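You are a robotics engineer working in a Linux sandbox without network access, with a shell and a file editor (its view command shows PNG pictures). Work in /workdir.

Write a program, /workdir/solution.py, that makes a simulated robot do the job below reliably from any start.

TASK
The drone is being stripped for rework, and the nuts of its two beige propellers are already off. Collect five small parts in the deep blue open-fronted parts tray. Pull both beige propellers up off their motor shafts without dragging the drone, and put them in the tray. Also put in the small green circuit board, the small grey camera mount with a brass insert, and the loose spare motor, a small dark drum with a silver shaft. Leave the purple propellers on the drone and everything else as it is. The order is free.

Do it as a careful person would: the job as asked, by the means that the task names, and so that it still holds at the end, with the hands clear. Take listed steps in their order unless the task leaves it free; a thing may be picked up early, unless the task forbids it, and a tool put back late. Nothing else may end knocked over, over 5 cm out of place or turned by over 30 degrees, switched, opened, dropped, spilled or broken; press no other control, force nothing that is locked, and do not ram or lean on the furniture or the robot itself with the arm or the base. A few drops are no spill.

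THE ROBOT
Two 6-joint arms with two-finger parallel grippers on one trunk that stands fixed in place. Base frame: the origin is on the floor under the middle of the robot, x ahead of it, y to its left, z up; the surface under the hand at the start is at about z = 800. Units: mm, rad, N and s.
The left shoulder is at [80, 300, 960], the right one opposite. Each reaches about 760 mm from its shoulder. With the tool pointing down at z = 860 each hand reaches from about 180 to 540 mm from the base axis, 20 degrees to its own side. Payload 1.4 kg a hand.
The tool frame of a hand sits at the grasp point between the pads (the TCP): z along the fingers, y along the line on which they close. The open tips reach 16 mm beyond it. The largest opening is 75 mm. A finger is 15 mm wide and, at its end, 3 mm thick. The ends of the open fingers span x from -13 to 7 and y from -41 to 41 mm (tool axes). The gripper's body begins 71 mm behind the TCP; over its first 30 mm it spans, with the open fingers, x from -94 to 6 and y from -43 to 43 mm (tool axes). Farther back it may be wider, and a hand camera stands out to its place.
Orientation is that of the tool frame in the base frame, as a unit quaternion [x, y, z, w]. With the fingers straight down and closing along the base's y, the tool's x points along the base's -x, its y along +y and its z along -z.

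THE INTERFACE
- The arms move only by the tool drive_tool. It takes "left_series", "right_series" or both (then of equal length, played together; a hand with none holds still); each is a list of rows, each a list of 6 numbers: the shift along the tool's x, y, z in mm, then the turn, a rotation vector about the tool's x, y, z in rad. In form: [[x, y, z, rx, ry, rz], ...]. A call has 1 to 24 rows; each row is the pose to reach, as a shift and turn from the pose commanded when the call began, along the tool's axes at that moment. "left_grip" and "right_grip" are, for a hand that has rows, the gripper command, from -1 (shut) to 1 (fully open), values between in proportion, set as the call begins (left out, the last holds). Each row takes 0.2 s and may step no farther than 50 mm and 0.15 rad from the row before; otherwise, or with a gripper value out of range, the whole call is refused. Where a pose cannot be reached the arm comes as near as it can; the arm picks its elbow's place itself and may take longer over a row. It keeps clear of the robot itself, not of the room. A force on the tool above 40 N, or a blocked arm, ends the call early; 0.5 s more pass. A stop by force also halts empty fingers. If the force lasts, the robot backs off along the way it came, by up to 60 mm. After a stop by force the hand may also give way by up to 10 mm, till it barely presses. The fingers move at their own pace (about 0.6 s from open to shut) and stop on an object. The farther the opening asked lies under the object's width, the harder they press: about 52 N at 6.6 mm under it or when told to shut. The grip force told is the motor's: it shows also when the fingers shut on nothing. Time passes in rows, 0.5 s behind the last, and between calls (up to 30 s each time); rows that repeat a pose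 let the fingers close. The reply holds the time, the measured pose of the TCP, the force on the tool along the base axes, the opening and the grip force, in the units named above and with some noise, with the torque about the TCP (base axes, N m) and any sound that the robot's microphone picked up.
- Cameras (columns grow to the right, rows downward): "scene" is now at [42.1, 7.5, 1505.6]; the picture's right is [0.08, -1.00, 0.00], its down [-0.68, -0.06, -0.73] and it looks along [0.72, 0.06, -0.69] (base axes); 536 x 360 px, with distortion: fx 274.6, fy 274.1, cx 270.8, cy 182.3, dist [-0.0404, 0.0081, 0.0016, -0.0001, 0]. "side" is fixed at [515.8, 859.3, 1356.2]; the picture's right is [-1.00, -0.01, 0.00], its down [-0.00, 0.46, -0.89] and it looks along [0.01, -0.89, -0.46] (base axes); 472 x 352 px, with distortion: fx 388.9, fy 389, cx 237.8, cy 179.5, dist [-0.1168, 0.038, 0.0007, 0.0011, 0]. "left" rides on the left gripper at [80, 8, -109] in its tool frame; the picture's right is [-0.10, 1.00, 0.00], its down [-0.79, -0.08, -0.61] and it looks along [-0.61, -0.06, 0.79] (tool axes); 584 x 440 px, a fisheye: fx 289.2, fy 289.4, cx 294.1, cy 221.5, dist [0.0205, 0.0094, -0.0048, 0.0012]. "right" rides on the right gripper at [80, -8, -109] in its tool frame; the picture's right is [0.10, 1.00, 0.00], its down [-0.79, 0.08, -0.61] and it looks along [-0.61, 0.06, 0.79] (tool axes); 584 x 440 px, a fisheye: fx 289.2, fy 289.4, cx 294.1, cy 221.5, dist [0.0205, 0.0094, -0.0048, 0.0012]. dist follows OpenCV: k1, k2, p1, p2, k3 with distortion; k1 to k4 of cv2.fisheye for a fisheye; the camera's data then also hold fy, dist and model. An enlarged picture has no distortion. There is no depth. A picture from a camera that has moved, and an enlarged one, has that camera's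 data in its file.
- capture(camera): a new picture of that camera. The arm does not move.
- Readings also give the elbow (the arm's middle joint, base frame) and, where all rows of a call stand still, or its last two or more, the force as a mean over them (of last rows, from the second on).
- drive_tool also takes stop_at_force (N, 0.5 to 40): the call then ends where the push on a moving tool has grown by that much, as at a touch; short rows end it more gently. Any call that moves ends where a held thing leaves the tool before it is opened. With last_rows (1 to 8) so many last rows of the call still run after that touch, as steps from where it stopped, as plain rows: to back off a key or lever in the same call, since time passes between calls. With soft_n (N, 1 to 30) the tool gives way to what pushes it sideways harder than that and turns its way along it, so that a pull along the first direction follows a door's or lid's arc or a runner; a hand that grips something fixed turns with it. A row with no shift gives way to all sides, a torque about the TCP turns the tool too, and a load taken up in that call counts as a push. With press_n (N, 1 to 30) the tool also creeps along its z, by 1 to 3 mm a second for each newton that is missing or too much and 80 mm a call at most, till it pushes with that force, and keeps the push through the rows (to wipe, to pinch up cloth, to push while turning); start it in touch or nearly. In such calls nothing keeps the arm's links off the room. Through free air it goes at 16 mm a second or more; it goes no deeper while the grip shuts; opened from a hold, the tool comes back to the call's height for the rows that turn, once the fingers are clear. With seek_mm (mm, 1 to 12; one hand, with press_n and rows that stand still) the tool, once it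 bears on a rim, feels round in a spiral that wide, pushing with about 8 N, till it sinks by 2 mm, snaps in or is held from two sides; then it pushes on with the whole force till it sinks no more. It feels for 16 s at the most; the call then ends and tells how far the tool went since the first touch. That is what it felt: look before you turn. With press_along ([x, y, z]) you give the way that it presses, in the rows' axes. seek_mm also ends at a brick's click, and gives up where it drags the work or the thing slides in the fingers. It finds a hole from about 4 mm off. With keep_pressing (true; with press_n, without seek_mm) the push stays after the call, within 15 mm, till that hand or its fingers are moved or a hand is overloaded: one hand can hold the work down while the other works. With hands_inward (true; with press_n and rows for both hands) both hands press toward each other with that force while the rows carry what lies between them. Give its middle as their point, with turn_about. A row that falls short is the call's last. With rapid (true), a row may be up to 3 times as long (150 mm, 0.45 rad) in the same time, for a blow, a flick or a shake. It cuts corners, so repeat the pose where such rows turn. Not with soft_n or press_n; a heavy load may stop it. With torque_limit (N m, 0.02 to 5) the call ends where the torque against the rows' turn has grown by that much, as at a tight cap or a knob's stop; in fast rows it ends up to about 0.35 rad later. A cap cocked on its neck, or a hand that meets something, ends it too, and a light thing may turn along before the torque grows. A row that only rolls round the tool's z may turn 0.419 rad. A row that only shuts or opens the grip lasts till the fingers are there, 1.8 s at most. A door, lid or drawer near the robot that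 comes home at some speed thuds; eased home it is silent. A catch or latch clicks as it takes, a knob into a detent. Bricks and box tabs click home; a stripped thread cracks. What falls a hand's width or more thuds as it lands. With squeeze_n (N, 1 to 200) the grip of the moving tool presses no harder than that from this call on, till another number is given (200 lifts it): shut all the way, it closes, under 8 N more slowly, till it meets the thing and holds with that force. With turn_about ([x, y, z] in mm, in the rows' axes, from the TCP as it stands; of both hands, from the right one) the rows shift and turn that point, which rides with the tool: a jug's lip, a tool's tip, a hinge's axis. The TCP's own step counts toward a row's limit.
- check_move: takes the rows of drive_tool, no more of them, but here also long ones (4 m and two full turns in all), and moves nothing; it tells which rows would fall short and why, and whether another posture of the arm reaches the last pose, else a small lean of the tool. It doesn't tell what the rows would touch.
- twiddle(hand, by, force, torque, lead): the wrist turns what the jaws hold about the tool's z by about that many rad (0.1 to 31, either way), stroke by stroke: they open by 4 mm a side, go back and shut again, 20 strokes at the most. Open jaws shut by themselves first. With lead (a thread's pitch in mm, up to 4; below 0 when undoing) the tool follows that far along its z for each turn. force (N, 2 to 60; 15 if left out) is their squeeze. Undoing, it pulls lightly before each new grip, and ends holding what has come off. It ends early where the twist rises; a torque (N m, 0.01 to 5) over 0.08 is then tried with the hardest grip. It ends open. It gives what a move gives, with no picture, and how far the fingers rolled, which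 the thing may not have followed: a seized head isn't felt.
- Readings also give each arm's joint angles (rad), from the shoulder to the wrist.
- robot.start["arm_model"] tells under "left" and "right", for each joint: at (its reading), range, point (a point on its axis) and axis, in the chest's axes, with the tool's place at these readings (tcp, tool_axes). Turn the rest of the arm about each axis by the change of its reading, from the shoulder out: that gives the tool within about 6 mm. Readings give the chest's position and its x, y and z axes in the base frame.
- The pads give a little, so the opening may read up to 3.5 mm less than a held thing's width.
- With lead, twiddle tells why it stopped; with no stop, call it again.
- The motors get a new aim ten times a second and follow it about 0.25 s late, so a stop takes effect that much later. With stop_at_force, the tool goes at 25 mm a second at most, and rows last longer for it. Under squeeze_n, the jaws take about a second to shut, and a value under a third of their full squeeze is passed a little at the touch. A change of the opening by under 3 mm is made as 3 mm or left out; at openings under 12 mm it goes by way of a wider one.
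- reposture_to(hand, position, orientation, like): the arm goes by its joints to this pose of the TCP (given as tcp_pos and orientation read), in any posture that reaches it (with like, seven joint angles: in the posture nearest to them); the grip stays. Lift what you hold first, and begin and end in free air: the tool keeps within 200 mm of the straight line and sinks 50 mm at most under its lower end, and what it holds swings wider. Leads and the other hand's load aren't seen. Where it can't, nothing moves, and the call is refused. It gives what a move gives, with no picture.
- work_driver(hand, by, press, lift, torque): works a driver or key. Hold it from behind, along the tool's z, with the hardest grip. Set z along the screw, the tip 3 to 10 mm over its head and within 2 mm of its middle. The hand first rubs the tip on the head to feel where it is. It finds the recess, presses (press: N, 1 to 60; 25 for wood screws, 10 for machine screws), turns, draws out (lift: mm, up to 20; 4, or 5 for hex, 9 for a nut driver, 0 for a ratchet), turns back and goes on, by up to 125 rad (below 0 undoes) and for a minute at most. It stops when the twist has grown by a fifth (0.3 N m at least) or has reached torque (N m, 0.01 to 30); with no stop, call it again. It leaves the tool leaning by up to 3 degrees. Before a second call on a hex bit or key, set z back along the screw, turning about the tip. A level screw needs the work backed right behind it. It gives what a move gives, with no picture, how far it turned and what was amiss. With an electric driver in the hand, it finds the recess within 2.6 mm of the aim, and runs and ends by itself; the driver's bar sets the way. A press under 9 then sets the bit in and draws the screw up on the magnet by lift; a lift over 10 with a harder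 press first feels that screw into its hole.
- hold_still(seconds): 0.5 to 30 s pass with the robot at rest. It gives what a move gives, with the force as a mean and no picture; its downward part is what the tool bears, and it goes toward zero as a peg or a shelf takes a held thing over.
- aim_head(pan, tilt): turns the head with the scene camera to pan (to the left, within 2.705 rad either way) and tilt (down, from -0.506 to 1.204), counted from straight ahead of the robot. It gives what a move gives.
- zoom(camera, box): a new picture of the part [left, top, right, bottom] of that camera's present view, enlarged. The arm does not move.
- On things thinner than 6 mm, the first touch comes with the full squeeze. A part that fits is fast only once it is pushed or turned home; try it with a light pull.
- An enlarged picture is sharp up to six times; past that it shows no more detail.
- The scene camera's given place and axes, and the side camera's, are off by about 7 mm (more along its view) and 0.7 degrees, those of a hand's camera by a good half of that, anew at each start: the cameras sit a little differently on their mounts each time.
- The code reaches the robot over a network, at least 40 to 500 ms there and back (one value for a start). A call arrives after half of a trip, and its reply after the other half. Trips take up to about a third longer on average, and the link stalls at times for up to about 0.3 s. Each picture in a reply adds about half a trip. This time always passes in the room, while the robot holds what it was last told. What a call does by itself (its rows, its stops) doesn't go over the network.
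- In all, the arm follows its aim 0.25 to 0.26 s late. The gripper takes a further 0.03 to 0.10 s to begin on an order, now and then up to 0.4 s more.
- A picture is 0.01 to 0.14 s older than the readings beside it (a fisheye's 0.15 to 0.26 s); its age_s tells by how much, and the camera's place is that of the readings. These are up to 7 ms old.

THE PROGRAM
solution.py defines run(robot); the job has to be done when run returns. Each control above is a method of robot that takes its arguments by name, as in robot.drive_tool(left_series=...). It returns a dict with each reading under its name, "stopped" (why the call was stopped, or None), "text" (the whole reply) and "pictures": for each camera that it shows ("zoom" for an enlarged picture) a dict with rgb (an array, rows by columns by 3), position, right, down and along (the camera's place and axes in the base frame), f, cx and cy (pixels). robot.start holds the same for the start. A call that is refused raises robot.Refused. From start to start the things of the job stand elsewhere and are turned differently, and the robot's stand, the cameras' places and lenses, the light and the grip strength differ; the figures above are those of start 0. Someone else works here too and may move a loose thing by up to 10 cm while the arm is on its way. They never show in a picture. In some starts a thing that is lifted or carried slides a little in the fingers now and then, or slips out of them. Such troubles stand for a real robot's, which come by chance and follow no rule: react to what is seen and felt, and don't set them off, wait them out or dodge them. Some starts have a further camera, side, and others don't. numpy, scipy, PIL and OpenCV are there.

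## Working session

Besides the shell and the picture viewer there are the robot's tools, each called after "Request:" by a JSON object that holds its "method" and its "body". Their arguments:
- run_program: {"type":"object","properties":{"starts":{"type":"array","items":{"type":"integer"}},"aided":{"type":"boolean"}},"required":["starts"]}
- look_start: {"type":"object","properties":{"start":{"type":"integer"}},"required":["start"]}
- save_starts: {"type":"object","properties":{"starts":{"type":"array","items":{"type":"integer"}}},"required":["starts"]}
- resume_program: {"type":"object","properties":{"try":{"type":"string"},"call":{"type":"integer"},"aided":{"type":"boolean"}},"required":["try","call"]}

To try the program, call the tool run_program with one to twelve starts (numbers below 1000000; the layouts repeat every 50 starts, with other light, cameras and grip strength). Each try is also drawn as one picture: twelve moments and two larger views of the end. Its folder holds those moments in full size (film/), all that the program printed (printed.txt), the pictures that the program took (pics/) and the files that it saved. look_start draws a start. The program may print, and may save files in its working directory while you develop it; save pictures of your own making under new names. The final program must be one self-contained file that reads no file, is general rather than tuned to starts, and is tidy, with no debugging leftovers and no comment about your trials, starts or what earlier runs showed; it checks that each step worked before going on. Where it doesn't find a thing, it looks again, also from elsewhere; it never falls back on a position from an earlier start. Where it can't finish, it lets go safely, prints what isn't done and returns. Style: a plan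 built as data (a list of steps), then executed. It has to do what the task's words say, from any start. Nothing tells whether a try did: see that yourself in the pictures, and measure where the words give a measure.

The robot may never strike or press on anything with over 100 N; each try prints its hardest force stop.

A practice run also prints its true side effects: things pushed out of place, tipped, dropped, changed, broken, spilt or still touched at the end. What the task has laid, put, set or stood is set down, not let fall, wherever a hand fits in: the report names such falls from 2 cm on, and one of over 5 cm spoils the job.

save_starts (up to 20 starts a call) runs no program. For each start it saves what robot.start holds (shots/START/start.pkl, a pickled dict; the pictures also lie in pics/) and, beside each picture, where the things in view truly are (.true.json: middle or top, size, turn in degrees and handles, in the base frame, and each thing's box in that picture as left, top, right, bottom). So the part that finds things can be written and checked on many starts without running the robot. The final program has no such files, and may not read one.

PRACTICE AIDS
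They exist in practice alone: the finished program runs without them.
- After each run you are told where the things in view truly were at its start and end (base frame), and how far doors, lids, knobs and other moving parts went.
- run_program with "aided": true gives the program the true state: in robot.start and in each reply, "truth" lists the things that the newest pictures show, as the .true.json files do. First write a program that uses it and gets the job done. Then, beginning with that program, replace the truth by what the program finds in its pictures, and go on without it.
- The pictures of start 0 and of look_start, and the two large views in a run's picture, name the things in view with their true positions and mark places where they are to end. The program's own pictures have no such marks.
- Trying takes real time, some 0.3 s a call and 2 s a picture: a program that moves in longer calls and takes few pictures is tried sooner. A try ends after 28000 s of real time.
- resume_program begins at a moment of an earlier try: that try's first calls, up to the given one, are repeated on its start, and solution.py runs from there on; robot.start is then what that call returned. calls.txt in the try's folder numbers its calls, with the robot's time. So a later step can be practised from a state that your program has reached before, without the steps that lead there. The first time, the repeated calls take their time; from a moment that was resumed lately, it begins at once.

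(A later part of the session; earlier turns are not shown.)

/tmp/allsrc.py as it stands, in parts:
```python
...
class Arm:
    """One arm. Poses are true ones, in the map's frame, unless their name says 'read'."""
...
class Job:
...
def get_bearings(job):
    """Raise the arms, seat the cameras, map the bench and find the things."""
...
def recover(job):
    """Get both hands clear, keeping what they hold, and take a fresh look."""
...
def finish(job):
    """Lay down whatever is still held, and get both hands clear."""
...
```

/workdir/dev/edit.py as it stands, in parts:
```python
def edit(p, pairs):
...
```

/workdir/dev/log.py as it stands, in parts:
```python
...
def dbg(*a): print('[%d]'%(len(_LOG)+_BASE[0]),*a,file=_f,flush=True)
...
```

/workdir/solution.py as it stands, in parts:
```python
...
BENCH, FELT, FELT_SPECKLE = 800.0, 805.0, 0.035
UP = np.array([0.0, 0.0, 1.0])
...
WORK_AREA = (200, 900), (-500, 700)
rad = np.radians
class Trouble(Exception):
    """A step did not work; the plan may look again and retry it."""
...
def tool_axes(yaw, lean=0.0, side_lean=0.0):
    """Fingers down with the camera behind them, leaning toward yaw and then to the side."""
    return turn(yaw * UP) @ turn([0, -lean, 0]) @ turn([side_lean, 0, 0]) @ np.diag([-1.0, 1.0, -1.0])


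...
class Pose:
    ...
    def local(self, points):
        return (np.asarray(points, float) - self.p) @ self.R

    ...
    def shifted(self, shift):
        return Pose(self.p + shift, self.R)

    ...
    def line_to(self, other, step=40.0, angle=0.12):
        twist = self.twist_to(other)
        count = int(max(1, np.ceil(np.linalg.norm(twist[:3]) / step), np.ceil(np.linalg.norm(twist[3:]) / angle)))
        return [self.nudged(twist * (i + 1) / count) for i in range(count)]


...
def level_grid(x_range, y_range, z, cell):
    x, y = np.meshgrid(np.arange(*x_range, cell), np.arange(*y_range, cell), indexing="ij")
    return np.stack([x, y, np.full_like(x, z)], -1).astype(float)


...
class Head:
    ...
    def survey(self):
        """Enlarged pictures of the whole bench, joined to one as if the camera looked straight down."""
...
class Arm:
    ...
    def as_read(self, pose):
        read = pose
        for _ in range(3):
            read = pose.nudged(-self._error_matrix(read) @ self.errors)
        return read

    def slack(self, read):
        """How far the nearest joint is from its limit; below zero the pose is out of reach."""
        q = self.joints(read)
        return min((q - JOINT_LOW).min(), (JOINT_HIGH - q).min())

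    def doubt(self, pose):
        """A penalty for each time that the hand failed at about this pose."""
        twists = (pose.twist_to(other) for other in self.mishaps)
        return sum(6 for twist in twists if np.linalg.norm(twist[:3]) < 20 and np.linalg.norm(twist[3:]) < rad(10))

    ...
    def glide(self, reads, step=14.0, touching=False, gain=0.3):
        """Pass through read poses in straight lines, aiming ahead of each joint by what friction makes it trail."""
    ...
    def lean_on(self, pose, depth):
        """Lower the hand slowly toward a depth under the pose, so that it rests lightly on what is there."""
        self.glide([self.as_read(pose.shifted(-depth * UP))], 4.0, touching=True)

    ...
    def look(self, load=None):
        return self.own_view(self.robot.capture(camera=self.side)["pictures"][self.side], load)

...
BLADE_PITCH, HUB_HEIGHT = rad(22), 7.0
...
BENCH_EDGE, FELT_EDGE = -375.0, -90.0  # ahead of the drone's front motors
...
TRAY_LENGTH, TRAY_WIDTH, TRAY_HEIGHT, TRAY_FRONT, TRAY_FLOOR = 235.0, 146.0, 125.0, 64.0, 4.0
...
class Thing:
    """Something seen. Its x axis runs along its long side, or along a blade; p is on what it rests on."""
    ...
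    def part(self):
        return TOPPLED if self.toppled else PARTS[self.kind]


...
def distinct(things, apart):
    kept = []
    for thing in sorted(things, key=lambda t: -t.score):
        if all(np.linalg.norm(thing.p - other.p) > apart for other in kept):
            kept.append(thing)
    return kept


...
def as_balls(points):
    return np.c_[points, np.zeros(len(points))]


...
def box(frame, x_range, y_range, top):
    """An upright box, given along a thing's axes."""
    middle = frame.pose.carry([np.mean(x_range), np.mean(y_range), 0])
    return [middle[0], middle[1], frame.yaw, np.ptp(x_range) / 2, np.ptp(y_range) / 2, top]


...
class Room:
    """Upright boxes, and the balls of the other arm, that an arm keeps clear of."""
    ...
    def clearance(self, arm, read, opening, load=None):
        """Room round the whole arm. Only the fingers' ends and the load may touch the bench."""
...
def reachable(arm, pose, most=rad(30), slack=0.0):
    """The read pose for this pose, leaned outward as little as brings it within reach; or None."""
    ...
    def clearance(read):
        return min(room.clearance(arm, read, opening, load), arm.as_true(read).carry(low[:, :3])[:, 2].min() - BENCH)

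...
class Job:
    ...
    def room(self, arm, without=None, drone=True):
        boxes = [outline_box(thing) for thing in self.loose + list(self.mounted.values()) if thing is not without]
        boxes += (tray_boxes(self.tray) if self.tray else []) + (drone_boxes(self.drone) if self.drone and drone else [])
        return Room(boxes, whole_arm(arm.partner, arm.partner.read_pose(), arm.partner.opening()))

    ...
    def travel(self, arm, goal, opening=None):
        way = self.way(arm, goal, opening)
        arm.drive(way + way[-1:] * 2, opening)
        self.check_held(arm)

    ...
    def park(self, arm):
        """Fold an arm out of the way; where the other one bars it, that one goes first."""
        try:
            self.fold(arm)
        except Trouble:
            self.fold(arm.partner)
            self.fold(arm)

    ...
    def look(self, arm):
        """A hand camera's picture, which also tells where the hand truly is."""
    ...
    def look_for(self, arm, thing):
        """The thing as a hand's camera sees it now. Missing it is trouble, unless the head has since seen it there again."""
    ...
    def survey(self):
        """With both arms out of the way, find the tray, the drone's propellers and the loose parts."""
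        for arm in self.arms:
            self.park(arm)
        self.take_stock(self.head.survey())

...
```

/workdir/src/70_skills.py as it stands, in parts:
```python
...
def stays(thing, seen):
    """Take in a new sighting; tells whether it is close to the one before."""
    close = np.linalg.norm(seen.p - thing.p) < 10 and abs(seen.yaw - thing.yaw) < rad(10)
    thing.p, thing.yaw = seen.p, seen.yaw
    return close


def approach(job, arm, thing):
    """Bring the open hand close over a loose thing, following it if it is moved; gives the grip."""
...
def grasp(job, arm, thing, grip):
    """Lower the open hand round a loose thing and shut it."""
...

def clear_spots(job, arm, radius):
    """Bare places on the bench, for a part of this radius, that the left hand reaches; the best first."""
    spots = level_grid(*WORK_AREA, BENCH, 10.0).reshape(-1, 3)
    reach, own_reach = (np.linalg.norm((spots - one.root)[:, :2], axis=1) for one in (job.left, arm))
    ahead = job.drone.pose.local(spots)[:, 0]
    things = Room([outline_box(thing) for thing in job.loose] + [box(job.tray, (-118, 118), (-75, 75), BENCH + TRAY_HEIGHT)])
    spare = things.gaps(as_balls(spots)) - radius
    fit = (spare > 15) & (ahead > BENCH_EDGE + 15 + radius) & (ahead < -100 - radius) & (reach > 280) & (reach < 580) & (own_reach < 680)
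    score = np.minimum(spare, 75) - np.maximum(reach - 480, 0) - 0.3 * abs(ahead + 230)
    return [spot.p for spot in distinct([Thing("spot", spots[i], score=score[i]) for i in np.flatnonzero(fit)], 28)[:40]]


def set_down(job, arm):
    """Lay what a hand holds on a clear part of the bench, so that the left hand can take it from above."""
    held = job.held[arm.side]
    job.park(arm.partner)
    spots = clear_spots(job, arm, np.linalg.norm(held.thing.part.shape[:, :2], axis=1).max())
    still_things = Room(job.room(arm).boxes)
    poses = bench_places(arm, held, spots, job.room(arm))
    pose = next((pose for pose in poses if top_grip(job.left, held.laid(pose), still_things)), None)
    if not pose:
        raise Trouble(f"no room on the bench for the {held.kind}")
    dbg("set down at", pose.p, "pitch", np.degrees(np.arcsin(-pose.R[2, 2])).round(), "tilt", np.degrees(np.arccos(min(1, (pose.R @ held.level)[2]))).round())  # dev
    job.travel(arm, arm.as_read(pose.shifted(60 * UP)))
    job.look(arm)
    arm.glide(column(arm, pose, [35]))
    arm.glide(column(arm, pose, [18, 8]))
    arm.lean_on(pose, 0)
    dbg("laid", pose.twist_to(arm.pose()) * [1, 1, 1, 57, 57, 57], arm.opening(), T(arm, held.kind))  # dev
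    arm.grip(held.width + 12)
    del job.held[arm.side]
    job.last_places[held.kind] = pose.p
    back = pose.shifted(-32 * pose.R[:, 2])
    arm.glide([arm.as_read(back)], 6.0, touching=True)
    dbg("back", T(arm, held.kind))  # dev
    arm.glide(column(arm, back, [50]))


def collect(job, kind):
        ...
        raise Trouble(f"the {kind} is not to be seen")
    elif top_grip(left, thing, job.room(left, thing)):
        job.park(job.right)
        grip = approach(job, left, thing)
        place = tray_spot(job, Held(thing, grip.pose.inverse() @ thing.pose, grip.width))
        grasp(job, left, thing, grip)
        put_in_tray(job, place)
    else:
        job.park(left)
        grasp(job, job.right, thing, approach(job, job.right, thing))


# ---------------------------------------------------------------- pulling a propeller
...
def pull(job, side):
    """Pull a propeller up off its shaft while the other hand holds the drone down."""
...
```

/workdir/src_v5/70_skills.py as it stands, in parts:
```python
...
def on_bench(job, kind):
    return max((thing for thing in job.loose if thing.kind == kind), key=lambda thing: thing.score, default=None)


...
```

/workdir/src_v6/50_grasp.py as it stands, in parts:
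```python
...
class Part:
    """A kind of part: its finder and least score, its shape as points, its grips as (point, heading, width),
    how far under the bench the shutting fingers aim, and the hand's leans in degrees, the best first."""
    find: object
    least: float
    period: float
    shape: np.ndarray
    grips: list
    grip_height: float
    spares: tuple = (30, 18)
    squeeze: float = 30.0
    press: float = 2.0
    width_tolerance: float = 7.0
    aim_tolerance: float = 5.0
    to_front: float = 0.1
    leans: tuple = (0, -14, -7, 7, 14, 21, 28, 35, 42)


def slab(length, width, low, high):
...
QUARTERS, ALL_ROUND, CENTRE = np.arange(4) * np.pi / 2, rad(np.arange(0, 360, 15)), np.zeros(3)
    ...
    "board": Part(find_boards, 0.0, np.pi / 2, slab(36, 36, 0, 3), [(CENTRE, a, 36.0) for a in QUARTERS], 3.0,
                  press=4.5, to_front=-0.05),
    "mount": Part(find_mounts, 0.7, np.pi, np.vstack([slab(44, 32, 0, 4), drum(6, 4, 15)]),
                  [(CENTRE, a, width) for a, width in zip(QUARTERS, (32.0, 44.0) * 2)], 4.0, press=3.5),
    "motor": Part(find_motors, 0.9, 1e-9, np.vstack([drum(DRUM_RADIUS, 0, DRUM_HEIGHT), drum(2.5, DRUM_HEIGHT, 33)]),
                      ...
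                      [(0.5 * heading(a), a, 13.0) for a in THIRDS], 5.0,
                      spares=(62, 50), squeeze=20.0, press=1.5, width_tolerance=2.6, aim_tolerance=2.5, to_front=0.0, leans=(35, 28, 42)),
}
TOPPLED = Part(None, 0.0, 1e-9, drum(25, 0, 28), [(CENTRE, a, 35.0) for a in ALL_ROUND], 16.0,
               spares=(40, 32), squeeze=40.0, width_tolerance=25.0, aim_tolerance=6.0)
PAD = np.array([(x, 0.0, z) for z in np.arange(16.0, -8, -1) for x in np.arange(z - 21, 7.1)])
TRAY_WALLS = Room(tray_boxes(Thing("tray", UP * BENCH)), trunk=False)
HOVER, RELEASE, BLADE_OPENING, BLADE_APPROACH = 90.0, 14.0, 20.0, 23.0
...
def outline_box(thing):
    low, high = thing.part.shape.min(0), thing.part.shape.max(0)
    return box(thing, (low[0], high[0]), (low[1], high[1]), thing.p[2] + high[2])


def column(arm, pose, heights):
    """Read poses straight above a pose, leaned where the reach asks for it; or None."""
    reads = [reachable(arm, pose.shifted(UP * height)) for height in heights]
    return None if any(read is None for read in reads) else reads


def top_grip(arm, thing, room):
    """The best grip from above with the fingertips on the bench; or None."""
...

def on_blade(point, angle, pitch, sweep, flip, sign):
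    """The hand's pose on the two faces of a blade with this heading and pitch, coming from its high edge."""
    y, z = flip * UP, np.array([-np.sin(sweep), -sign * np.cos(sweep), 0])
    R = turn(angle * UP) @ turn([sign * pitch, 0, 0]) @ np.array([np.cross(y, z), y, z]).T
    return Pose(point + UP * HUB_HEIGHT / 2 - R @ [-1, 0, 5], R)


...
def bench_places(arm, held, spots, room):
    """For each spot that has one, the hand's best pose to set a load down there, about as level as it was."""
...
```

View /workdir/view/board.png

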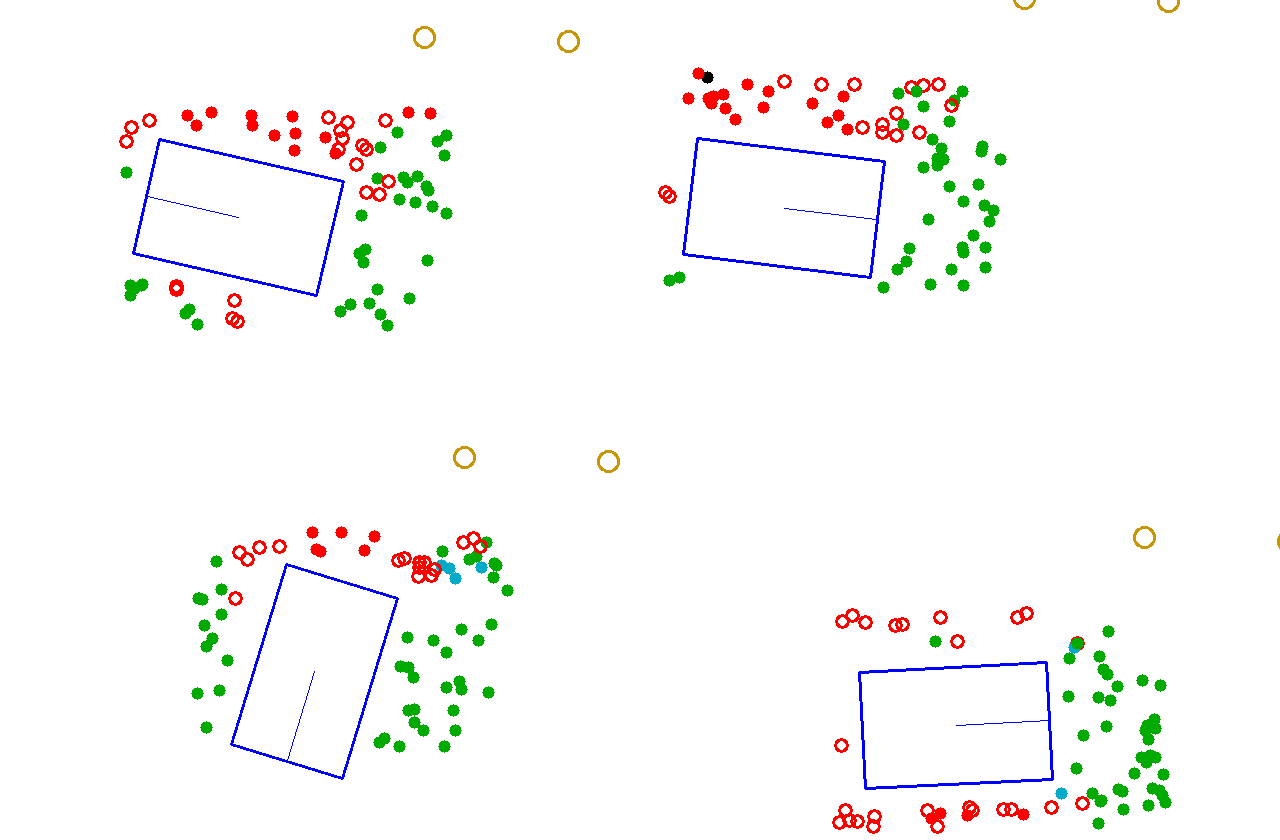

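View /workdir/view/propeller.png

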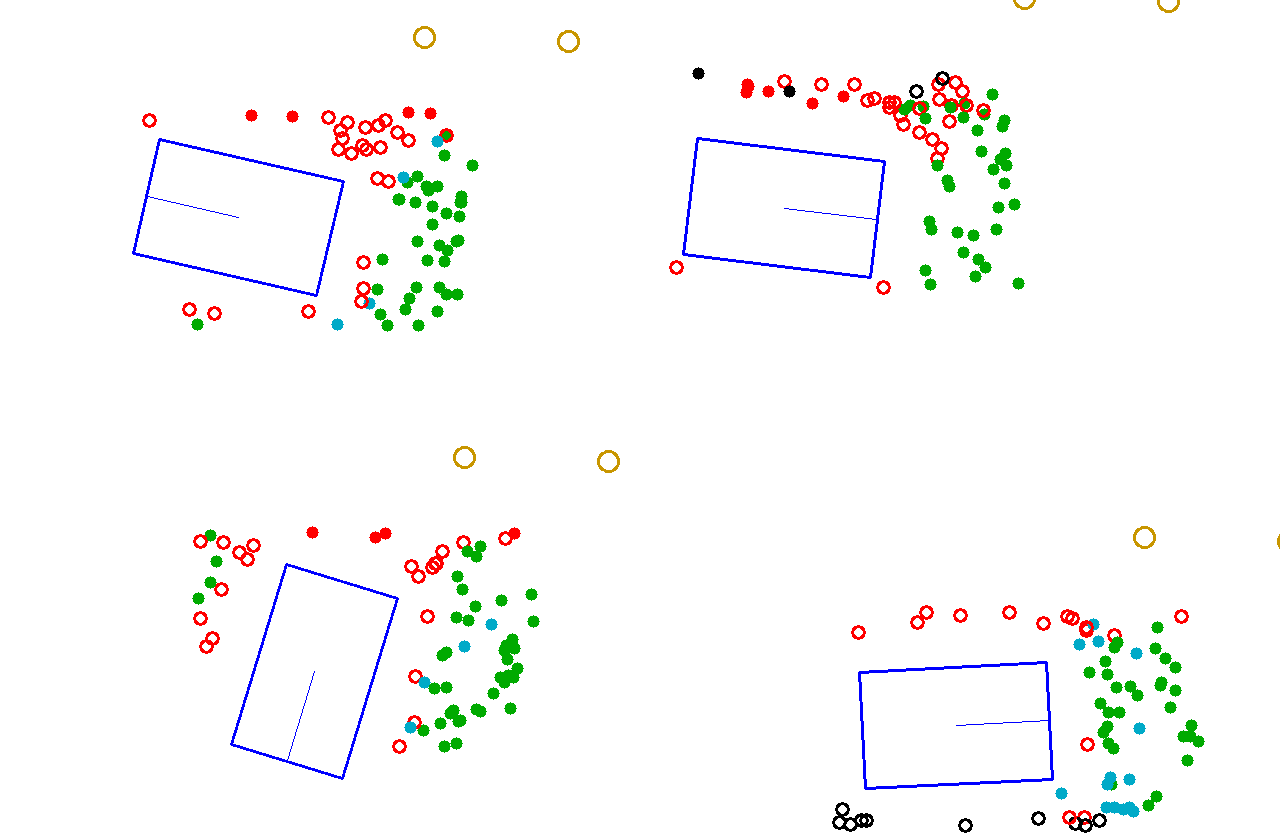

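```bash
cd /workdir && cp -r src src_v7 && cp solution.py dev/final_v7.py && cat > /tmp/e.py <<'EOF'
exec(open('/workdir/dev/edit.py').read())
edit('src/50_grasp.py',[
("""    how far under the bench the shutting fingers aim, and the hand's leans in degrees, the best first.\"\"\"
""","""    how far under the bench the shutting fingers aim, the hand's leans in degrees, the best first,
    and the height of its middle if a fingertip can slide it from there.\"\"\"
"""),
("    leans: tuple = (0, -14, -7, 7, 14, 21, 28, 35, 42)\n","    leans: tuple = (0, -14, -7, 7, 14, 21, 28, 35, 42)\n    slide_height: float = None\n"),
("press=4.5, to_front=-0.05),","press=4.5, to_front=-0.05, slide_height=3.0),"),
("4.0, press=3.5),","4.0, press=3.5, slide_height=16.0),"),
("""                      spares=(62, 50), squeeze=20.0, press=1.5, width_tolerance=2.6, aim_tolerance=2.5, to_front=0.0, leans=(35, 28, 42)),
""","""                      spares=(62, 50), squeeze=20.0, press=1.5, width_tolerance=2.6, aim_tolerance=2.5, to_front=0.0,
                      leans=(35, 28, 42), slide_height=HUB_HEIGHT),
"""),
("TRAY_WALLS =","SHUT_TIP = np.array([(x, y, 16.0) for x in (-5, 7) for y in (-3, 3)])\nTRAY_WALLS ="),
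("""def on_blade(""","""def slide_way(arm, thing, goals, room):
    \"\"\"The pose of shut fingertips on a thing's middle, and the shift to the first goal that they can slide it to; or None.\"\"\"
    def gap(poses):
        reads = [reachable(arm, pose, rad(9 if pose.p[2] < BENCH + 50 else 30)) for pose in poses]
        return min(room.clearance(arm, read, 0) if read else -np.inf for read in reads)

    options = []
    for yaw, lean, side in itertools.product(ALL_ROUND[::2], rad(np.arange(-14, 57, 14)), rad(np.arange(-30, 31, 15))):
        R = tool_axes(yaw, lean, side)
        tip = SHUT_TIP @ R.T
        pose = Pose(thing.p + thing.part.slide_height * UP - tip[tip[:, 2] < tip[:, 2].min() + 1].mean(0), R)
        if arm.slack(arm.as_read(pose)) > 0.1:
            least = gap([pose.shifted(height * UP) for height in (0, 30, 60, HOVER)])
            options += [(min(least, 16) - 8 * abs(lean) - 12 * abs(side) - arm.doubt(pose), pose)] * int(least > 3)
    poses = [pose for _, pose in sorted(options, key=lambda option: -option[0])[:12]]
    for goal, pose in itertools.product(goals, poses):
        end = pose.shifted((goal - thing.p) * [1, 1, 0])
        if gap([end]) > 3 and gap(pose.line_to(end, 20.0) + [end.shifted(50 * UP)]) > 3:
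            return pose, end.p - pose.p
    return None


def on_blade("""),
])
edit('src/70_skills.py',[
(("def clear_spots(job, arm, radius):","def set_down("),'''def clear_spots(job, arm, thing, sliding=False):
    """Bare places on the bench from which the left hand can take a thing, the best first.

    For sliding it there the way has to be straight and free, and a place on the way to a better one will do.
    """
    radius = np.linalg.norm(thing.part.shape[:, :2], axis=1).max()
    spots = level_grid(*WORK_AREA, BENCH, 10.0).reshape(-1, 3)
    reach, own_reach = (np.linalg.norm((spots - one.root)[:, :2], axis=1) for one in (job.left, arm))
    ahead = job.drone.pose.local(spots)[:, 0]
    things = Room([outline_box(other) for other in job.loose if other is not thing]
                  + [box(job.tray, (-118, 118), (-75, 75), BENCH + TRAY_HEIGHT)])
    spare = things.gaps(as_balls(spots)) - radius
    fit = (ahead > BENCH_EDGE + 15 + radius) & (reach > 280) & (own_reach < 680)
    score = np.minimum(spare, 75) - np.maximum(reach - 480, 0) - 0.3 * abs(ahead + 230)
    if sliding:
        gaps = np.array([things.gaps(as_balls(thing.p + share * (spots - thing.p))) for share in np.linspace(0, 1, 15)])
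        length = np.linalg.norm(spots - thing.p, axis=1)
        fit &= (gaps > np.minimum(gaps[0], radius) - 3).all(0) & (length > 30)
        fit &= ahead < max(-100 - radius, job.drone.pose.local(thing.p)[0])
        score -= 0.3 * length
    else:
        fit &= (spare > 15) & (ahead < -100 - radius) & (reach < 580)
    return [spot.p for spot in distinct([Thing("spot", spots[i], score=score[i]) for i in np.flatnonzero(fit)], 28)[:40]]


def slide_out(job, thing):
    """Slide a flat thing that no hand can grip where it lies into the open, with shut fingertips on its middle."""
    for arm in job.arms if thing.part.slide_height else ():
        way = slide_way(arm, thing, clear_spots(job, arm, thing, sliding=True), job.room(arm, thing))
        if way:
            break
    else:
        raise Trouble(f"no hand has a way to the {thing.kind}")
    (pose, shift), planned = way, thing.p
    dbg("slide", thing.kind, arm.side, thing.p, shift, "z", pose.R[:, 2], T(arm, thing.kind))  # dev
    job.park(arm.partner)
    job.travel(arm, reachable(arm, pose.shifted(HOVER * UP)), 0)
    if not stays(thing, job.look_for(arm, thing)):
        raise Trouble(f"the {thing.kind} has moved")
    pose = pose.shifted(thing.p - planned)
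    arm.glide(column(arm, pose, [65, 42]))
    job.look(arm)
    arm.glide(column(arm, pose, [26, 14]), 8.0)
    arm.mishaps.append(pose)
    arm.lean_on(pose, 9)
    dbg("on", arm.pose().p - pose.p, T(arm, thing.kind))  # dev
    end = pose.shifted(shift)
    arm.glide([reachable(arm, step.shifted(-9 * UP)) for step in pose.line_to(end, 20.0)], 8.0, touching=True)
    dbg("slid", arm.pose().p - end.p, T(arm, thing.kind))  # dev
    arm.glide(column(arm, end, [20, 50]), touching=True)
    dbg("off", T(arm, thing.kind))  # dev
    job.survey()


def set_down('''),
("    spots = clear_spots(job, arm, np.linalg.norm(held.thing.part.shape[:, :2], axis=1).max())\n",""),
("bench_places(arm, held, spots, job.room(arm))","bench_places(arm, held, clear_spots(job, arm, held.thing), job.room(arm))"),
("""    else:
        job.park(left)
        grasp(job, job.right, thing, approach(job, job.right, thing))
""","""    elif top_grip(job.right, thing, job.room(job.right, thing)):
        job.park(left)
        grasp(job, job.right, thing, approach(job, job.right, thing))
    else:
        slide_out(job, thing)
"""),
])
EOF
cat dev/edit.py; python3 /tmp/e.py; grep -n "def set_down" -A12 src/70_skills.py
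```

```text
def edit(p, pairs):
    p='/workdir/'+p
    s=open(p).read()
    for a,b in pairs:
        if isinstance(a,tuple):
            i=s.index(a[0]);j=s.index(a[1],i) if a[1] else len(s);s=s[:i]+b+s[j:]
        else:
            assert s.count(a)==1,(p,a,s.count(a));s=s.replace(a,b)
    open(p,'w').write(s)
165:def set_down(def set_down(job, arm):
166-    """Lay what a hand holds on a clear part of the bench, so that the left hand can take it from above."""
167-    held = job.held[arm.side]
168-    job.park(arm.partner)
169-    still_things = Room(job.room(arm).boxes)
170-    poses = bench_places(arm, held, clear_spots(job, arm, held.thing), job.room(arm))
171-    pose = next((pose for pose in poses if top_grip(job.left, held.laid(pose), still_things)), None)
172-    if not pose:
173-        raise Trouble(f"no room on the bench for the {held.kind}")
174-    dbg("set down at", pose.p, "pitch", np.degrees(np.arcsin(-pose.R[2, 2])).round(), "tilt", np.degrees(np.arccos(min(1, (pose.R @ held.level)[2]))).round())  # dev
175-    job.travel(arm, arm.as_read(pose.shifted(60 * UP)))
176-    job.look(arm)
177-    arm.glide(column(arm, pose, [35]))
```

```bash
cd /workdir && cat > /tmp/e.py <<'EOF'
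exec(open('/workdir/dev/edit.py').read())
edit('src/70_skills.py',[
("def set_down(def set_down(","def set_down("),
("    arm.glide([reachable(arm, step.shifted(-9 * UP)) for step in pose.line_to(end, 20.0)], 8.0, touching=True)\n",
 "    arm.glide([read for step in pose.line_to(end, 20.0) for read in column(arm, step, [-9]) or []], 8.0, touching=True)\n"),
])
EOF
python3 /tmp/e.py; cat > dev/x_slide.py <<'EOF'


_spots = clear_spots
def clear_spots(job, arm, thing, sliding=False):
    spots = _spots(job, arm, thing, sliding)
    return [s for s in spots if not sliding or np.linalg.norm(s - thing.p) > 70]


def run(robot):
    job = Job(robot)
    get_bearings(job)
    rng = np.random.default_rng(int(abs(job.tray.p[0] * 100)))
    def slide(kind):
        Arm.doubt, old = (lambda s, pose: rng.uniform(0, 40)), Arm.doubt
        try:
            slide_out(job, job.on_bench(kind))
        except Exception as e:
            dbg("EXC", traceback.format_exc()[-300:])
            recover(job)
        Arm.doubt = old
    for kind in ("mount", "board", "mount", "board"):
        slide(kind)
    pull(job, "right")
    set_down(job, job.right)
    job.survey()
    for _ in range(3):
        slide("propeller")
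    finish(job)
EOF
dev/build.sh "" dev/x_slide.py
```

```text
(no output)
```

Request:
{"method": "run_program", "body": {"starts": [185,203,212,188], "aided": true}}

```text
start 185: the program ran to its end; ended at 395 s after 208 calls; force stops 0; side effects: none; picture: runs/037_start185/film.png
truly, at the start (base frame, mm): propeller middle [716.0, -32.0, 842.0], turned -90.0 degrees; parts bin middle [446.0, 230.0, 862.0], turned -67.0 degrees; propeller middle [696.0, -224.0, 842.0], turned -90.0 degrees; spare motor middle [560.0, -5.0, 802.0], turned 179.0 degrees; circuit board middle [456.0, 40.0, 801.0], turned -94.0 degrees; printed camera mount middle [401.0, -25.0, 807.0], turned 127.0 degrees; circuit board middle [650.0, 290.0, 806.0], turned -82.0 degrees; brass insert middle [401.0, -25.0, 817.0], slid to 0.0 (shut 0.0, open 5.0); battery pack middle [660.0, 450.0, 824.0], turned -90.0 degrees; front left motor middle [698.0, -211.0, 831.0], turned to 0.0 degrees (shut 0.0, open 360.0); spare motor's bell middle [560.0, -5.0, 811.0], turned to -0.0 degrees (shut 0.0, open 360.0); solder reel middle [745.0, 170.0, 843.0], turned to -0.0 degrees (shut 0.0, open 360.0); solder dispenser middle [736.0, 170.0, 829.0], turned -90.0 degrees; plug of the red pack middle [660.0, 577.0, 809.0], turned 0.0 degrees; battery pack middle [740.0, 480.0, 824.0], turned -90.0 degrees; battery checker middle [800.0, 290.0, 817.0], turned -86.0 degrees
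truly, at the end (base frame, mm): propeller middle [718.0, -37.0, 842.0], turned -96.0 degrees; parts bin middle [465.0, 318.0, 862.0], turned -66.0 degrees; propeller middle [491.0, -42.0, 804.0], turned -51.0 degrees; spare motor middle [560.0, -5.0, 802.0], turned 179.0 degrees; circuit board middle [492.0, 93.0, 801.0], turned -91.0 degrees; printed camera mount middle [381.0, -22.0, 807.0], turned 125.0 degrees
truly, parts that move: brass insert slides from 0 (shut) to 5 (open) mm: 0 at the start, 0 to 0 on the way, 0 at the end; front left motor turns from 0 (shut) to 360 (open) degrees: 0 at the start, -0.6 to 1.2 on the way, 1.2 at the end; spare motor's bell turns from 0 (shut) to 360 (open) degrees: -0 at the start, -0 to -0 on the way, -0 at the end; solder reel turns from 0 (shut) to 360 (open) degrees: -0 at the start, -0 to -0 on the way, -0 at the end; front right motor turns from 0 (shut) to 360 (open) degrees: 0 at the start, -6.5 to 0 on the way, -5.9 at the end; front battery strap turns from -12 (shut) to 35 (open) degrees: -0 at the start, -0.1 to -0 on the way, -0 at the end; rear left motor turns from 0 (shut) to 360 (open) degrees: 0 at the start, 0 to 0 on the way, -0 at the end; rear battery strap turns from -12 (shut) to 35 (open) degrees: 0 at the start, 0 to 0 on the way, -0 at the end

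start 203: the program ran to its end; ended at 370 s after 213 calls; force stops 0; side effects: none; picture: runs/037_start203/film.png
truly, at the start (base frame, mm): propeller middle [766.0, 118.0, 842.0], turned -90.0 degrees; parts bin middle [490.0, 420.0, 862.0], turned -7.0 degrees; propeller middle [746.0, -74.0, 842.0], turned -90.0 degrees; spare motor middle [476.0, 215.0, 802.0], turned 97.0 degrees; circuit board middle [409.0, 241.0, 801.0], turned 114.0 degrees; printed camera mount middle [495.0, 89.0, 807.0], turned -139.0 degrees; spare motor's bell middle [476.0, 215.0, 811.0], turned to -0.0 degrees (shut 0.0, open 360.0); brass insert middle [495.0, 89.0, 817.0], slid to 0.0 (shut 0.0, open 5.0); circuit board middle [700.0, 440.0, 806.0], turned -82.0 degrees; front left motor middle [748.0, -61.0, 831.0], turned to 0.0 degrees (shut 0.0, open 360.0)
truly, at the end (base frame, mm): propeller middle [770.0, 117.0, 842.0], turned -94.0 degrees; parts bin middle [558.0, 347.0, 862.0], turned -8.0 degrees; propeller middle [470.0, -127.0, 804.0], turned -97.0 degrees; circuit board middle [520.0, 133.0, 801.0], turned 107.0 degrees; printed camera mount middle [451.0, 31.0, 807.0], turned -140.0 degrees
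truly, parts that move: spare motor's bell turns from 0 (shut) to 360 (open) degrees: -0 at the start, -0 to -0 on the way, -0 at the end; brass insert slides from 0 (shut) to 5 (open) mm: 0 at the start, 0 to 0 on the way, 0 at the end; front left motor turns from 0 (shut) to 360 (open) degrees: 0 at the start, -4.4 to 0.1 on the way, -2.5 at the end; front right motor turns from 0 (shut) to 360 (open) degrees: 0 at the start, -3.6 to 0.3 on the way, -3.6 at the end; front battery strap turns from -12 (shut) to 35 (open) degrees: -0 at the start, -0.1 to -0 on the way, -0 at the end; rear battery strap turns from -12 (shut) to 35 (open) degrees: 0 at the start, 0 to 0 on the way, -0 at the end; solder reel turns from 0 (shut) to 360 (open) degrees: -0 at the start, -0 to -0 on the way, -0 at the end; rear left motor turns from 0 (shut) to 360 (open) degrees: 0 at the start, 0 to 0 on the way, 0 at the end

start 212: the program crashed; ended at 302 s after 137 calls; force stops 0; side effects: prop fl is still touched; picture: runs/037_start212/film.png
truly, at the start (base frame, mm): propeller middle [616.0, -32.0, 842.0], turned -90.0 degrees; parts bin middle [368.0, 205.0, 862.0], turned 3.0 degrees; propeller middle [596.0, -224.0, 842.0], turned -90.0 degrees; spare motor middle [350.0, -56.0, 802.0], turned 112.0 degrees; circuit board middle [427.0, 9.0, 801.0], turned -179.0 degrees; printed camera mount middle [380.0, -126.0, 807.0], turned -62.0 degrees; brass insert middle [380.0, -126.0, 817.0], slid to -0.0 (shut 0.0, open 5.0); front left motor middle [598.0, -211.0, 831.0], turned to 0.0 degrees (shut 0.0, open 360.0); circuit board middle [550.0, 290.0, 806.0], turned -82.0 degrees; spare motor's bell middle [350.0, -56.0, 811.0], turned to -0.0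 degrees (shut 0.0, open 360.0); battery pack middle [560.0, 450.0, 824.0], turned -90.0 degrees; racing drone middle [668.0, -122.0, 853.0], turned 117.0 degrees; front battery strap middle [691.0, -123.0, 865.0], turned to -0.0 degrees (shut -12.0, open 35.0); front right motor middle [603.0, -30.0, 831.0], turned to 0.0 degrees (shut 0.0, open 360.0); propeller middle [727.0, -205.0, 842.0], turned -90.0 degrees; rear left motor middle [734.0, -214.0, 831.0], turned to 0.0 degrees (shut 0.0, open 360.0)
truly, at the end (base frame, mm): propeller middle [617.0, -33.0, 842.0], turned -91.0 degrees; parts bin middle [368.0, 205.0, 862.0], turned 3.0 degrees; propeller middle [585.0, -265.0, 916.0], turned -90.0 degrees; spare motor middle [350.0, -56.0, 802.0], turned 112.0 degrees; circuit board middle [414.0, 8.0, 801.0], turned -179.0 degrees; printed camera mount middle [340.0, -131.0, 807.0], turned -62.0 degrees; front left motor middle [599.0, -211.0, 831.0], turned to 0.4 degrees (shut 0.0, open 360.0); propeller middle [728.0, -206.0, 842.0], turned -90.0 degrees; rear left motor middle [735.0, -214.0, 831.0], turned to 0.0 degrees (shut 0.0, open 360.0); front battery strap middle [692.0, -123.0, 865.0], turned to -0.0 degrees (shut -12.0, open 35.0); racing drone middle [669.0, -122.0, 853.0], turned 117.0 degrees; rear battery strap middle [717.0, -117.0, 865.0], turned to -0.0 degrees (shut -12.0, open 35.0); silicone work mat middle [698.0, -125.0, 808.0], turned -90.0 degrees; front right motor middle [604.0, -30.0, 831.0], turned to -1.4 degrees (shut 0.0, open 360.0); propeller nut middle [740.0, -34.0, 849.0], turned -90.0 degrees; propeller middle [748.0, -26.0, 842.0], turned -90.0 degrees
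truly, parts that move: brass insert slides from 0 (shut) to 5 (open) mm: -0 at the start, -0 to -0 on the way, 0 at the end; front left motor turns from 0 (shut) to 360 (open) degrees: 0 at the start, -0.1 to 0.4 on the way, 0.4 at the end; spare motor's bell turns from 0 (shut) to 360 (open) degrees: -0 at the start, -0 to -0 on the way, -0 at the end; front battery strap turns from -12 (shut) to 35 (open) degrees: -0 at the start, -0.1 to -0 on the way, -0 at the end; front right motor turns from 0 (shut) to 360 (open) degrees: 0 at the start, -1.4 to 0.4 on the way, -1.4 at the end; rear left motor turns from 0 (shut) to 360 (open) degrees: 0 at the start, 0 to 0 on the way, 0 at the end; rear battery strap turns from -12 (shut) to 35 (open) degrees: 0 at the start, 0 to 0 on the way, -0 at the end; solder reel turns from 0 (shut) to 360 (open) degrees: -0 at the start, -0 to -0 on the way, -0 at the end
Traceback (most recent call last):
  File "solution.py", line 1994, in run
    try: _run(Logged(robot))
         ~~~~^^^^^^^^^^^^^^^
  File "solution.py", line 1968, in run
    set_down(job, job.right)
    ~~~~~~~~^^^^^^^^^^^^^^^^
  File "solution.py", line 1680, in set_down
    raise Trouble(f"no room on the bench for the {held.kind}")
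<run_path>.Trouble: no room on the bench for the propeller

start 188: the program ran to its end; ended at 396 s after 211 calls; force stops 0; side effects: none; picture: runs/037_start188/film.png
truly, at the start (base frame, mm): propeller middle [766.0, 118.0, 842.0], turned -90.0 degrees; parts bin middle [549.0, 470.0, 862.0], turned -23.0 degrees; propeller middle [746.0, -74.0, 842.0], turned -90.0 degrees; spare motor middle [518.0, 163.0, 802.0], turned 173.0 degrees; circuit board middle [397.0, 201.0, 801.0], turned -33.0 degrees; printed camera mount middle [499.0, -17.0, 807.0], turned -38.0 degrees; spare motor's bell middle [518.0, 163.0, 811.0], turned to -0.0 degrees (shut 0.0, open 360.0); brass insert middle [499.0, -17.0, 817.0], slid to -0.0 (shut 0.0, open 5.0); circuit board middle [700.0, 440.0, 806.0], turned -82.0 degrees; solder reel middle [795.0, 320.0, 843.0], turned to -0.0 degrees (shut 0.0, open 360.0); front right motor middle [753.0, 120.0, 831.0], turned to 0.0 degrees (shut 0.0, open 360.0); solder dispenser middle [786.0, 320.0, 829.0], turned -90.0 degrees; front left motor middle [748.0, -61.0, 831.0], turned to 0.0 degrees (shut 0.0, open 360.0); battery pack middle [710.0, 600.0, 824.0], turned -90.0 degrees
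truly, at the end (base frame, mm): propeller middle [767.0, 116.0, 842.0], turned -94.0 degrees; parts bin middle [549.0, 470.0, 862.0], turned -23.0 degrees; propeller middle [548.0, 29.0, 804.0], turned -36.0 degrees; spare motor middle [518.0, 163.0, 802.0], turned 173.0 degrees; circuit board middle [490.0, 259.0, 801.0], turned -33.0 degrees; printed camera mount middle [423.0, -18.0, 807.0], turned -52.0 degrees
truly, parts that move: spare motor's bell turns from 0 (shut) to 360 (open) degrees: -0 at the start, -0 to -0 on the way, -0 at the end; brass insert slides from 0 (shut) to 5 (open) mm: -0 at the start, -0 to -0 on the way, 0 at the end; solder reel turns from 0 (shut) to 360 (open) degrees: -0 at the start, -0 to -0 on the way, -0 at the end; front right motor turns from 0 (shut) to 360 (open) degrees: 0 at the start, -4.3 to 0.1 on the way, -4.3 at the end; front left motor turns from 0 (shut) to 360 (open) degrees: 0 at the start, -19.1 to 0.1 on the way, -19.1 at the end; front battery strap turns from -12 (shut) to 35 (open) degrees: -0 at the start, -0.1 to -0 on the way, -0 at the end; rear battery strap turns from -12 (shut) to 35 (open) degrees: 0 at the start, 0 to 0 on the way, -0 at the end; rear left motor turns from 0 (shut) to 360 (open) degrees: 0 at the start, 0 to 0 on the way, 0 at the end
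```

```bash
cd /workdir && for r in runs/037_*; do echo == $r; grep -E "\] (slide|on|slid|off|EXC|STOPPED|TROUBLE) |Error|Trouble" $r/out.txt | sed 's/  */ /g' | cut -c1-170; done
```

```text
== runs/037_start185
[18] slide mount left [396.8 -21.6 800. ] [-26.8 -68.4 0. ] z [ 0. 0. -1.] T[401, -25, 807, 127, 0]
[24] on [ 0.7 -1.1 2. ] T[401, -25, 807, 127, 0]
[25] slid [4.7 1.5 3.1] T[381, -89, 807, 127, 0]
[26] off T[381, -90, 807, 127, 0]
[37] slide board left [450.5 42.8 800. ] [59.5 67.2 0. ] z [ 0.3 0.2 -0.9] T[456, 40, 801, -94, 0]
[39] EXC File "solution.py", line 1655, in slide_out
 raise Trouble(f"the {thing.kind} is not where it was")
<run_path>.Trouble: the board is not where it was
[50] slide mount left [377. -86. 800.] [-7. 76. 0.] z [-0.1 -0.2 -1. ] T[381, -90, 807, 127, 0]
[57] on [-0.1 -0.6 1.6] T[382, -90, 807, 127, 0]
[58] slid [ 7.5 -9.1 0.9] T[382, -24, 807, 125, 0]
[59] off T[381, -22, 807, 125, 0]
[70] slide board left [450.6 42.8 800. ] [39.4 87.2 0. ] z [ 0.6 0.3 -0.7] T[456, 40, 801, -94, 0]
[76] on [ 2.7 -0.5 -0.6] T[459, 39, 801, -94, 0]
[77] slid [ 1.8 -6.5 -4.1] T[492, 93, 801, -91, 0]
[78] off T[492, 93, 801, -91, 0]
[150] slide propeller left [ 462.5 -121.7 800. ] [ 7.5 131.7 0. ] z [ 0.1 -0.5 -0.8] T[718, -37, 842, -96, 0]
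[157] on [ 2.5 -1.9 -1.1] T[474, -140, 804, -60, 0]
[158] slid [ 2.8 -4.4 -3.6] T[482, -17, 804, -53, 0]
[159] off T[482, -16, 804, -53, 0]
[170] slide propeller left [470.1 -0.9 800. ] [ -0.1 -99.1 0. ] z [ 0.5 0.3 -0.9] T[482, -16, 804, -53, 0]
[176] on [ 2.3 -2.7 -1. ] T[483, -17, 803, -53, 3]
[177] slid [ 2. 9.8 -6.3] T[487, -22, 804, -52, 0]
[178] off T[487, -22, 804, -52, 0]
[189] slide propeller left [475.1 -7.2 800. ] [ -5.1 -92.8 0. ] z [ 0.1 -0.3 -0.9] T[487, -22, 804, -52, 0]
[195] on [ 2.7 -2.1 -1.4] T[489, -24, 804, -52, 0]
[196] slid [ 3.6 5.1 -6.3] T[491, -42, 804, -51, 0]
[197] off T[491, -42, 804, -51, 0]
== runs/037_start188
[18] slide mount left [491.4 -17.9 800. ] [-51.4 67.9 0. ] z [ 0.6 -0.3 -0.7] T[499, -17, 807, -38, 0]
[24] on [ 3.3 -2.8 -3. ] T[498, -17, 807, -38, 0]
[25] slid [ 3. -2. -6.] T[442, 51, 807, -37, 0]
[26] off T[441, 52, 807, -37, 0]
[36] slide board left [386.6 198.8 800. ] [53.4 61.2 0. ] z [-0.1 -0.2 -1. ] T[397, 201, 801, -33, 0]
[42] on [ 1. -1.1 -2.3] T[397, 201, 801, -33, 0]
[43] slid [-4.1 -3.6 -3.9] T[433, 243, 801, -31, 0]
[44] off T[433, 243, 801, -31, 0]
[54] slide mount left [432.8 50.7 800. ] [-22.8 -80.7 0. ] z [ 0. 0. -1.] T[441, 52, 807, -37, 0]
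[60] on [ 1.7 -1.1 1.8] T[441, 52, 807, -37, 0]
[61] slid [3.8 4.8 3.6] T[423, -18, 807, -52, 0]
[62] off T[423, -18, 807, -52, 0]
[73] slide board left [421.8 241.2 800. ] [88.2 18.8 0. ] z [-0.1 0.2 -1. ] T[433, 243, 801, -31, 0]
[79] on [ 0.8 -0.2 -2.1] T[433, 243, 801, -31, 0]
[80] slid [-6.3 -0.1 -3.4] T[490, 259, 801, -33, 0]
[81] off T[490, 259, 801, -33, 0]
[155] slide propeller left [492. 61.4 800. ] [ 78. -41.4 0. ] z [ 0.4 -0.2 -0.9] T[509, 51, 804, -49, 0]
[161] on [ 1.5 0.3 -7.7] T[567, 25, 804, -49, 0]
[162] slid [ 1.7 0. -7.5] T[608, 7, 804, -30, 0]
[163] off T[608, 7, 804, -30, 0]
[173] slide propeller left [588.5 15. 800. ] [-78.5 35. 0. ] z [ 0.5 -0.3 -0.9] T[767, 116, 842, -94, 0]
[179] on [ 3.7 -2.1 -1.7] T[613, 5, 803, -29, 0]
[180] slid [ 7.3 -4. -2.4] T[540, 34, 804, -35, 0]
[181] off T[537, 35, 804, -36, 0]
[191] slide propeller left [518.4 44. 800. ] [ 41.6 -64. 0. ] z [ 0.2 -0.1 -1. ] T[537, 35, 804, -36, 0]
[198] on [ 1.7 -1. -1.7] T[539, 35, 803, -36, 0]
[199] slid [-2.9 7.9 -7.8] T[548, 29, 804, -36, 0]
[200] off T[548, 29, 804, -36, 0]
== runs/037_start203
[18] slide mount left [506.8 94. 800. ] [-56.8 -64. 0. ] z [ 0. 0. -1.] T[495, 89, 807, -139, 0]
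[25] on [-1.4 1.2 0.6] T[495, 89, 807, -139, 0]
[26] slid [8.4 3.4 2.3] T[451, 31, 807, -140, 0]
[27] off T[451, 31, 807, -140, 0]
[38] slide board left [420. 244.9 800. ] [ 70. -114.9 0. ] z [ 0.2 0.1 -1. ] T[409, 241, 801, 114, 0]
[44] on [ 1.4 0.2 -2.7] T[409, 241, 801, 114, 0]
[45] slid [ 0. 4.7 -4.5] T[469, 160, 801, 109, 0]
[46] off T[469, 160, 801, 109, 0]
[56] slide mount left [462.4 35.8 800. ] [-12.4 -75.8 0. ] z [ 0.1 0.2 -1. ] T[451, 31, 807, -140, 0]
[59] EXC File "solution.py", line 1655, in slide_out
 raise Trouble(f"the {thing.kind} is not where it was")
<run_path>.Trouble: the mount is not where it was
[71] slide board left [479.6 163.7 800. ] [ 60.4 -43.7 0. ] z [ 0.2 0.1 -1. ] T[469, 160, 801, 109, 0]
[77] on [-0. 0.4 -1.8] T[469, 160, 801, 109, 0]
[78] slid [-1.3 6.3 -2.9] T[519, 133, 802, 107, 0]
[79] off T[520, 133, 801, 107, 0]
[153] slide propeller left [ 472.7 -112.4 800. ] [37.3 72.4 0. ] z [ 0.2 -0.1 -1. ] T[770, 117, 842, -94, 1]
[160] on [ 2.6 -1.8 -1.5] T[469, -132, 804, -61, 0]
[161] slid [-1.5 -5.7 -5.5] T[478, -115, 804, -62, 6]
[162] off T[478, -115, 804, -62, 0]
[173] slide propeller left [483.3 -96.9 800. ] [-13.3 -73.1 0. ] z [ 0.7 0.1 -0.7] T[770, 117, 842, -94, 1]
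[180] on [ 3.8 -3.3 -3.6] T[475, -113, 804, -61, 0]
[181] slid [ 4.4 2.3 -5.4] T[460, -132, 804, -99, 0]
[182] off T[460, -132, 804, -99, 0]
[193] slide propeller left [ 475. -113.1 800. ] [45. 73.1 0. ] z [ 0.3 -0.1 -0.9] T[770, 117, 842, -94, 1]
[200] on [ 1.3 -2. -2.7] T[462, -133, 804, -99, 0]
[201] slid [ 1.7 0.1 -8.8] T[470, -127, 804, -97, 0]
[202] off T[470, -127, 804, -97, 0]
== runs/037_start212
[18] slide mount left [ 387.2 -120.1 800. ] [-107.2 -9.9 0. ] z [ 0.3 -0.2 -0.9] T[380, -126, 807, -62, 0]
[25] on [ 1.5 -1.9 -3.3] T[380, -126, 807, -62, 0]
[26] slid [ -0.5 0.9 -10.7] T[355, -127, 807, -62, 0]
[27] off T[355, -127, 807, -62, 0]
[38] slide board left [431.6 15.2 800. ] [-91.6 14.8 0. ] z [ 0. 0. -1.] T[427, 9, 801, -179, 0]
[44] on [-0. 0.9 -0.8] T[427, 9, 801, -179, 0]
[45] slid [ 8.6 -6.1 -1.8] T[364, 15, 802, -178, 0]
[46] off T[363, 15, 801, -178, 0]
[56] slide mount left [ 362.1 -121.4 800. ] [-82.1 -8.6 0. ] z [-0.3 -0.5 -0.9] T[355, -127, 807, -62, 0]
[63] on [ 2.3 -2.9 -2.9] T[355, -127, 807, -62, 0]
[64] slid [ 0.5 -0.3 -7.8] T[340, -131, 807, -62, 0]
[65] off T[340, -131, 807, -62, 0]
[76] slide board left [367.8 20.3 800. ] [ 72.2 -10.3 0. ] z [ 0.2 0.4 -0.9] T[363, 15, 801, -178, 0]
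[82] on [ 1. -1. -0.5] T[363, 15, 801, -178, 0]
[83] slid [-5.8 0.2 -1.9] T[414, 8, 801, -179, 0]
[84] off T[414, 8, 801, -179, 0]
 raise Trouble(f"no room on the bench for the {held.kind}")
<run_path>.Trouble: no room on the bench for the propeller
```

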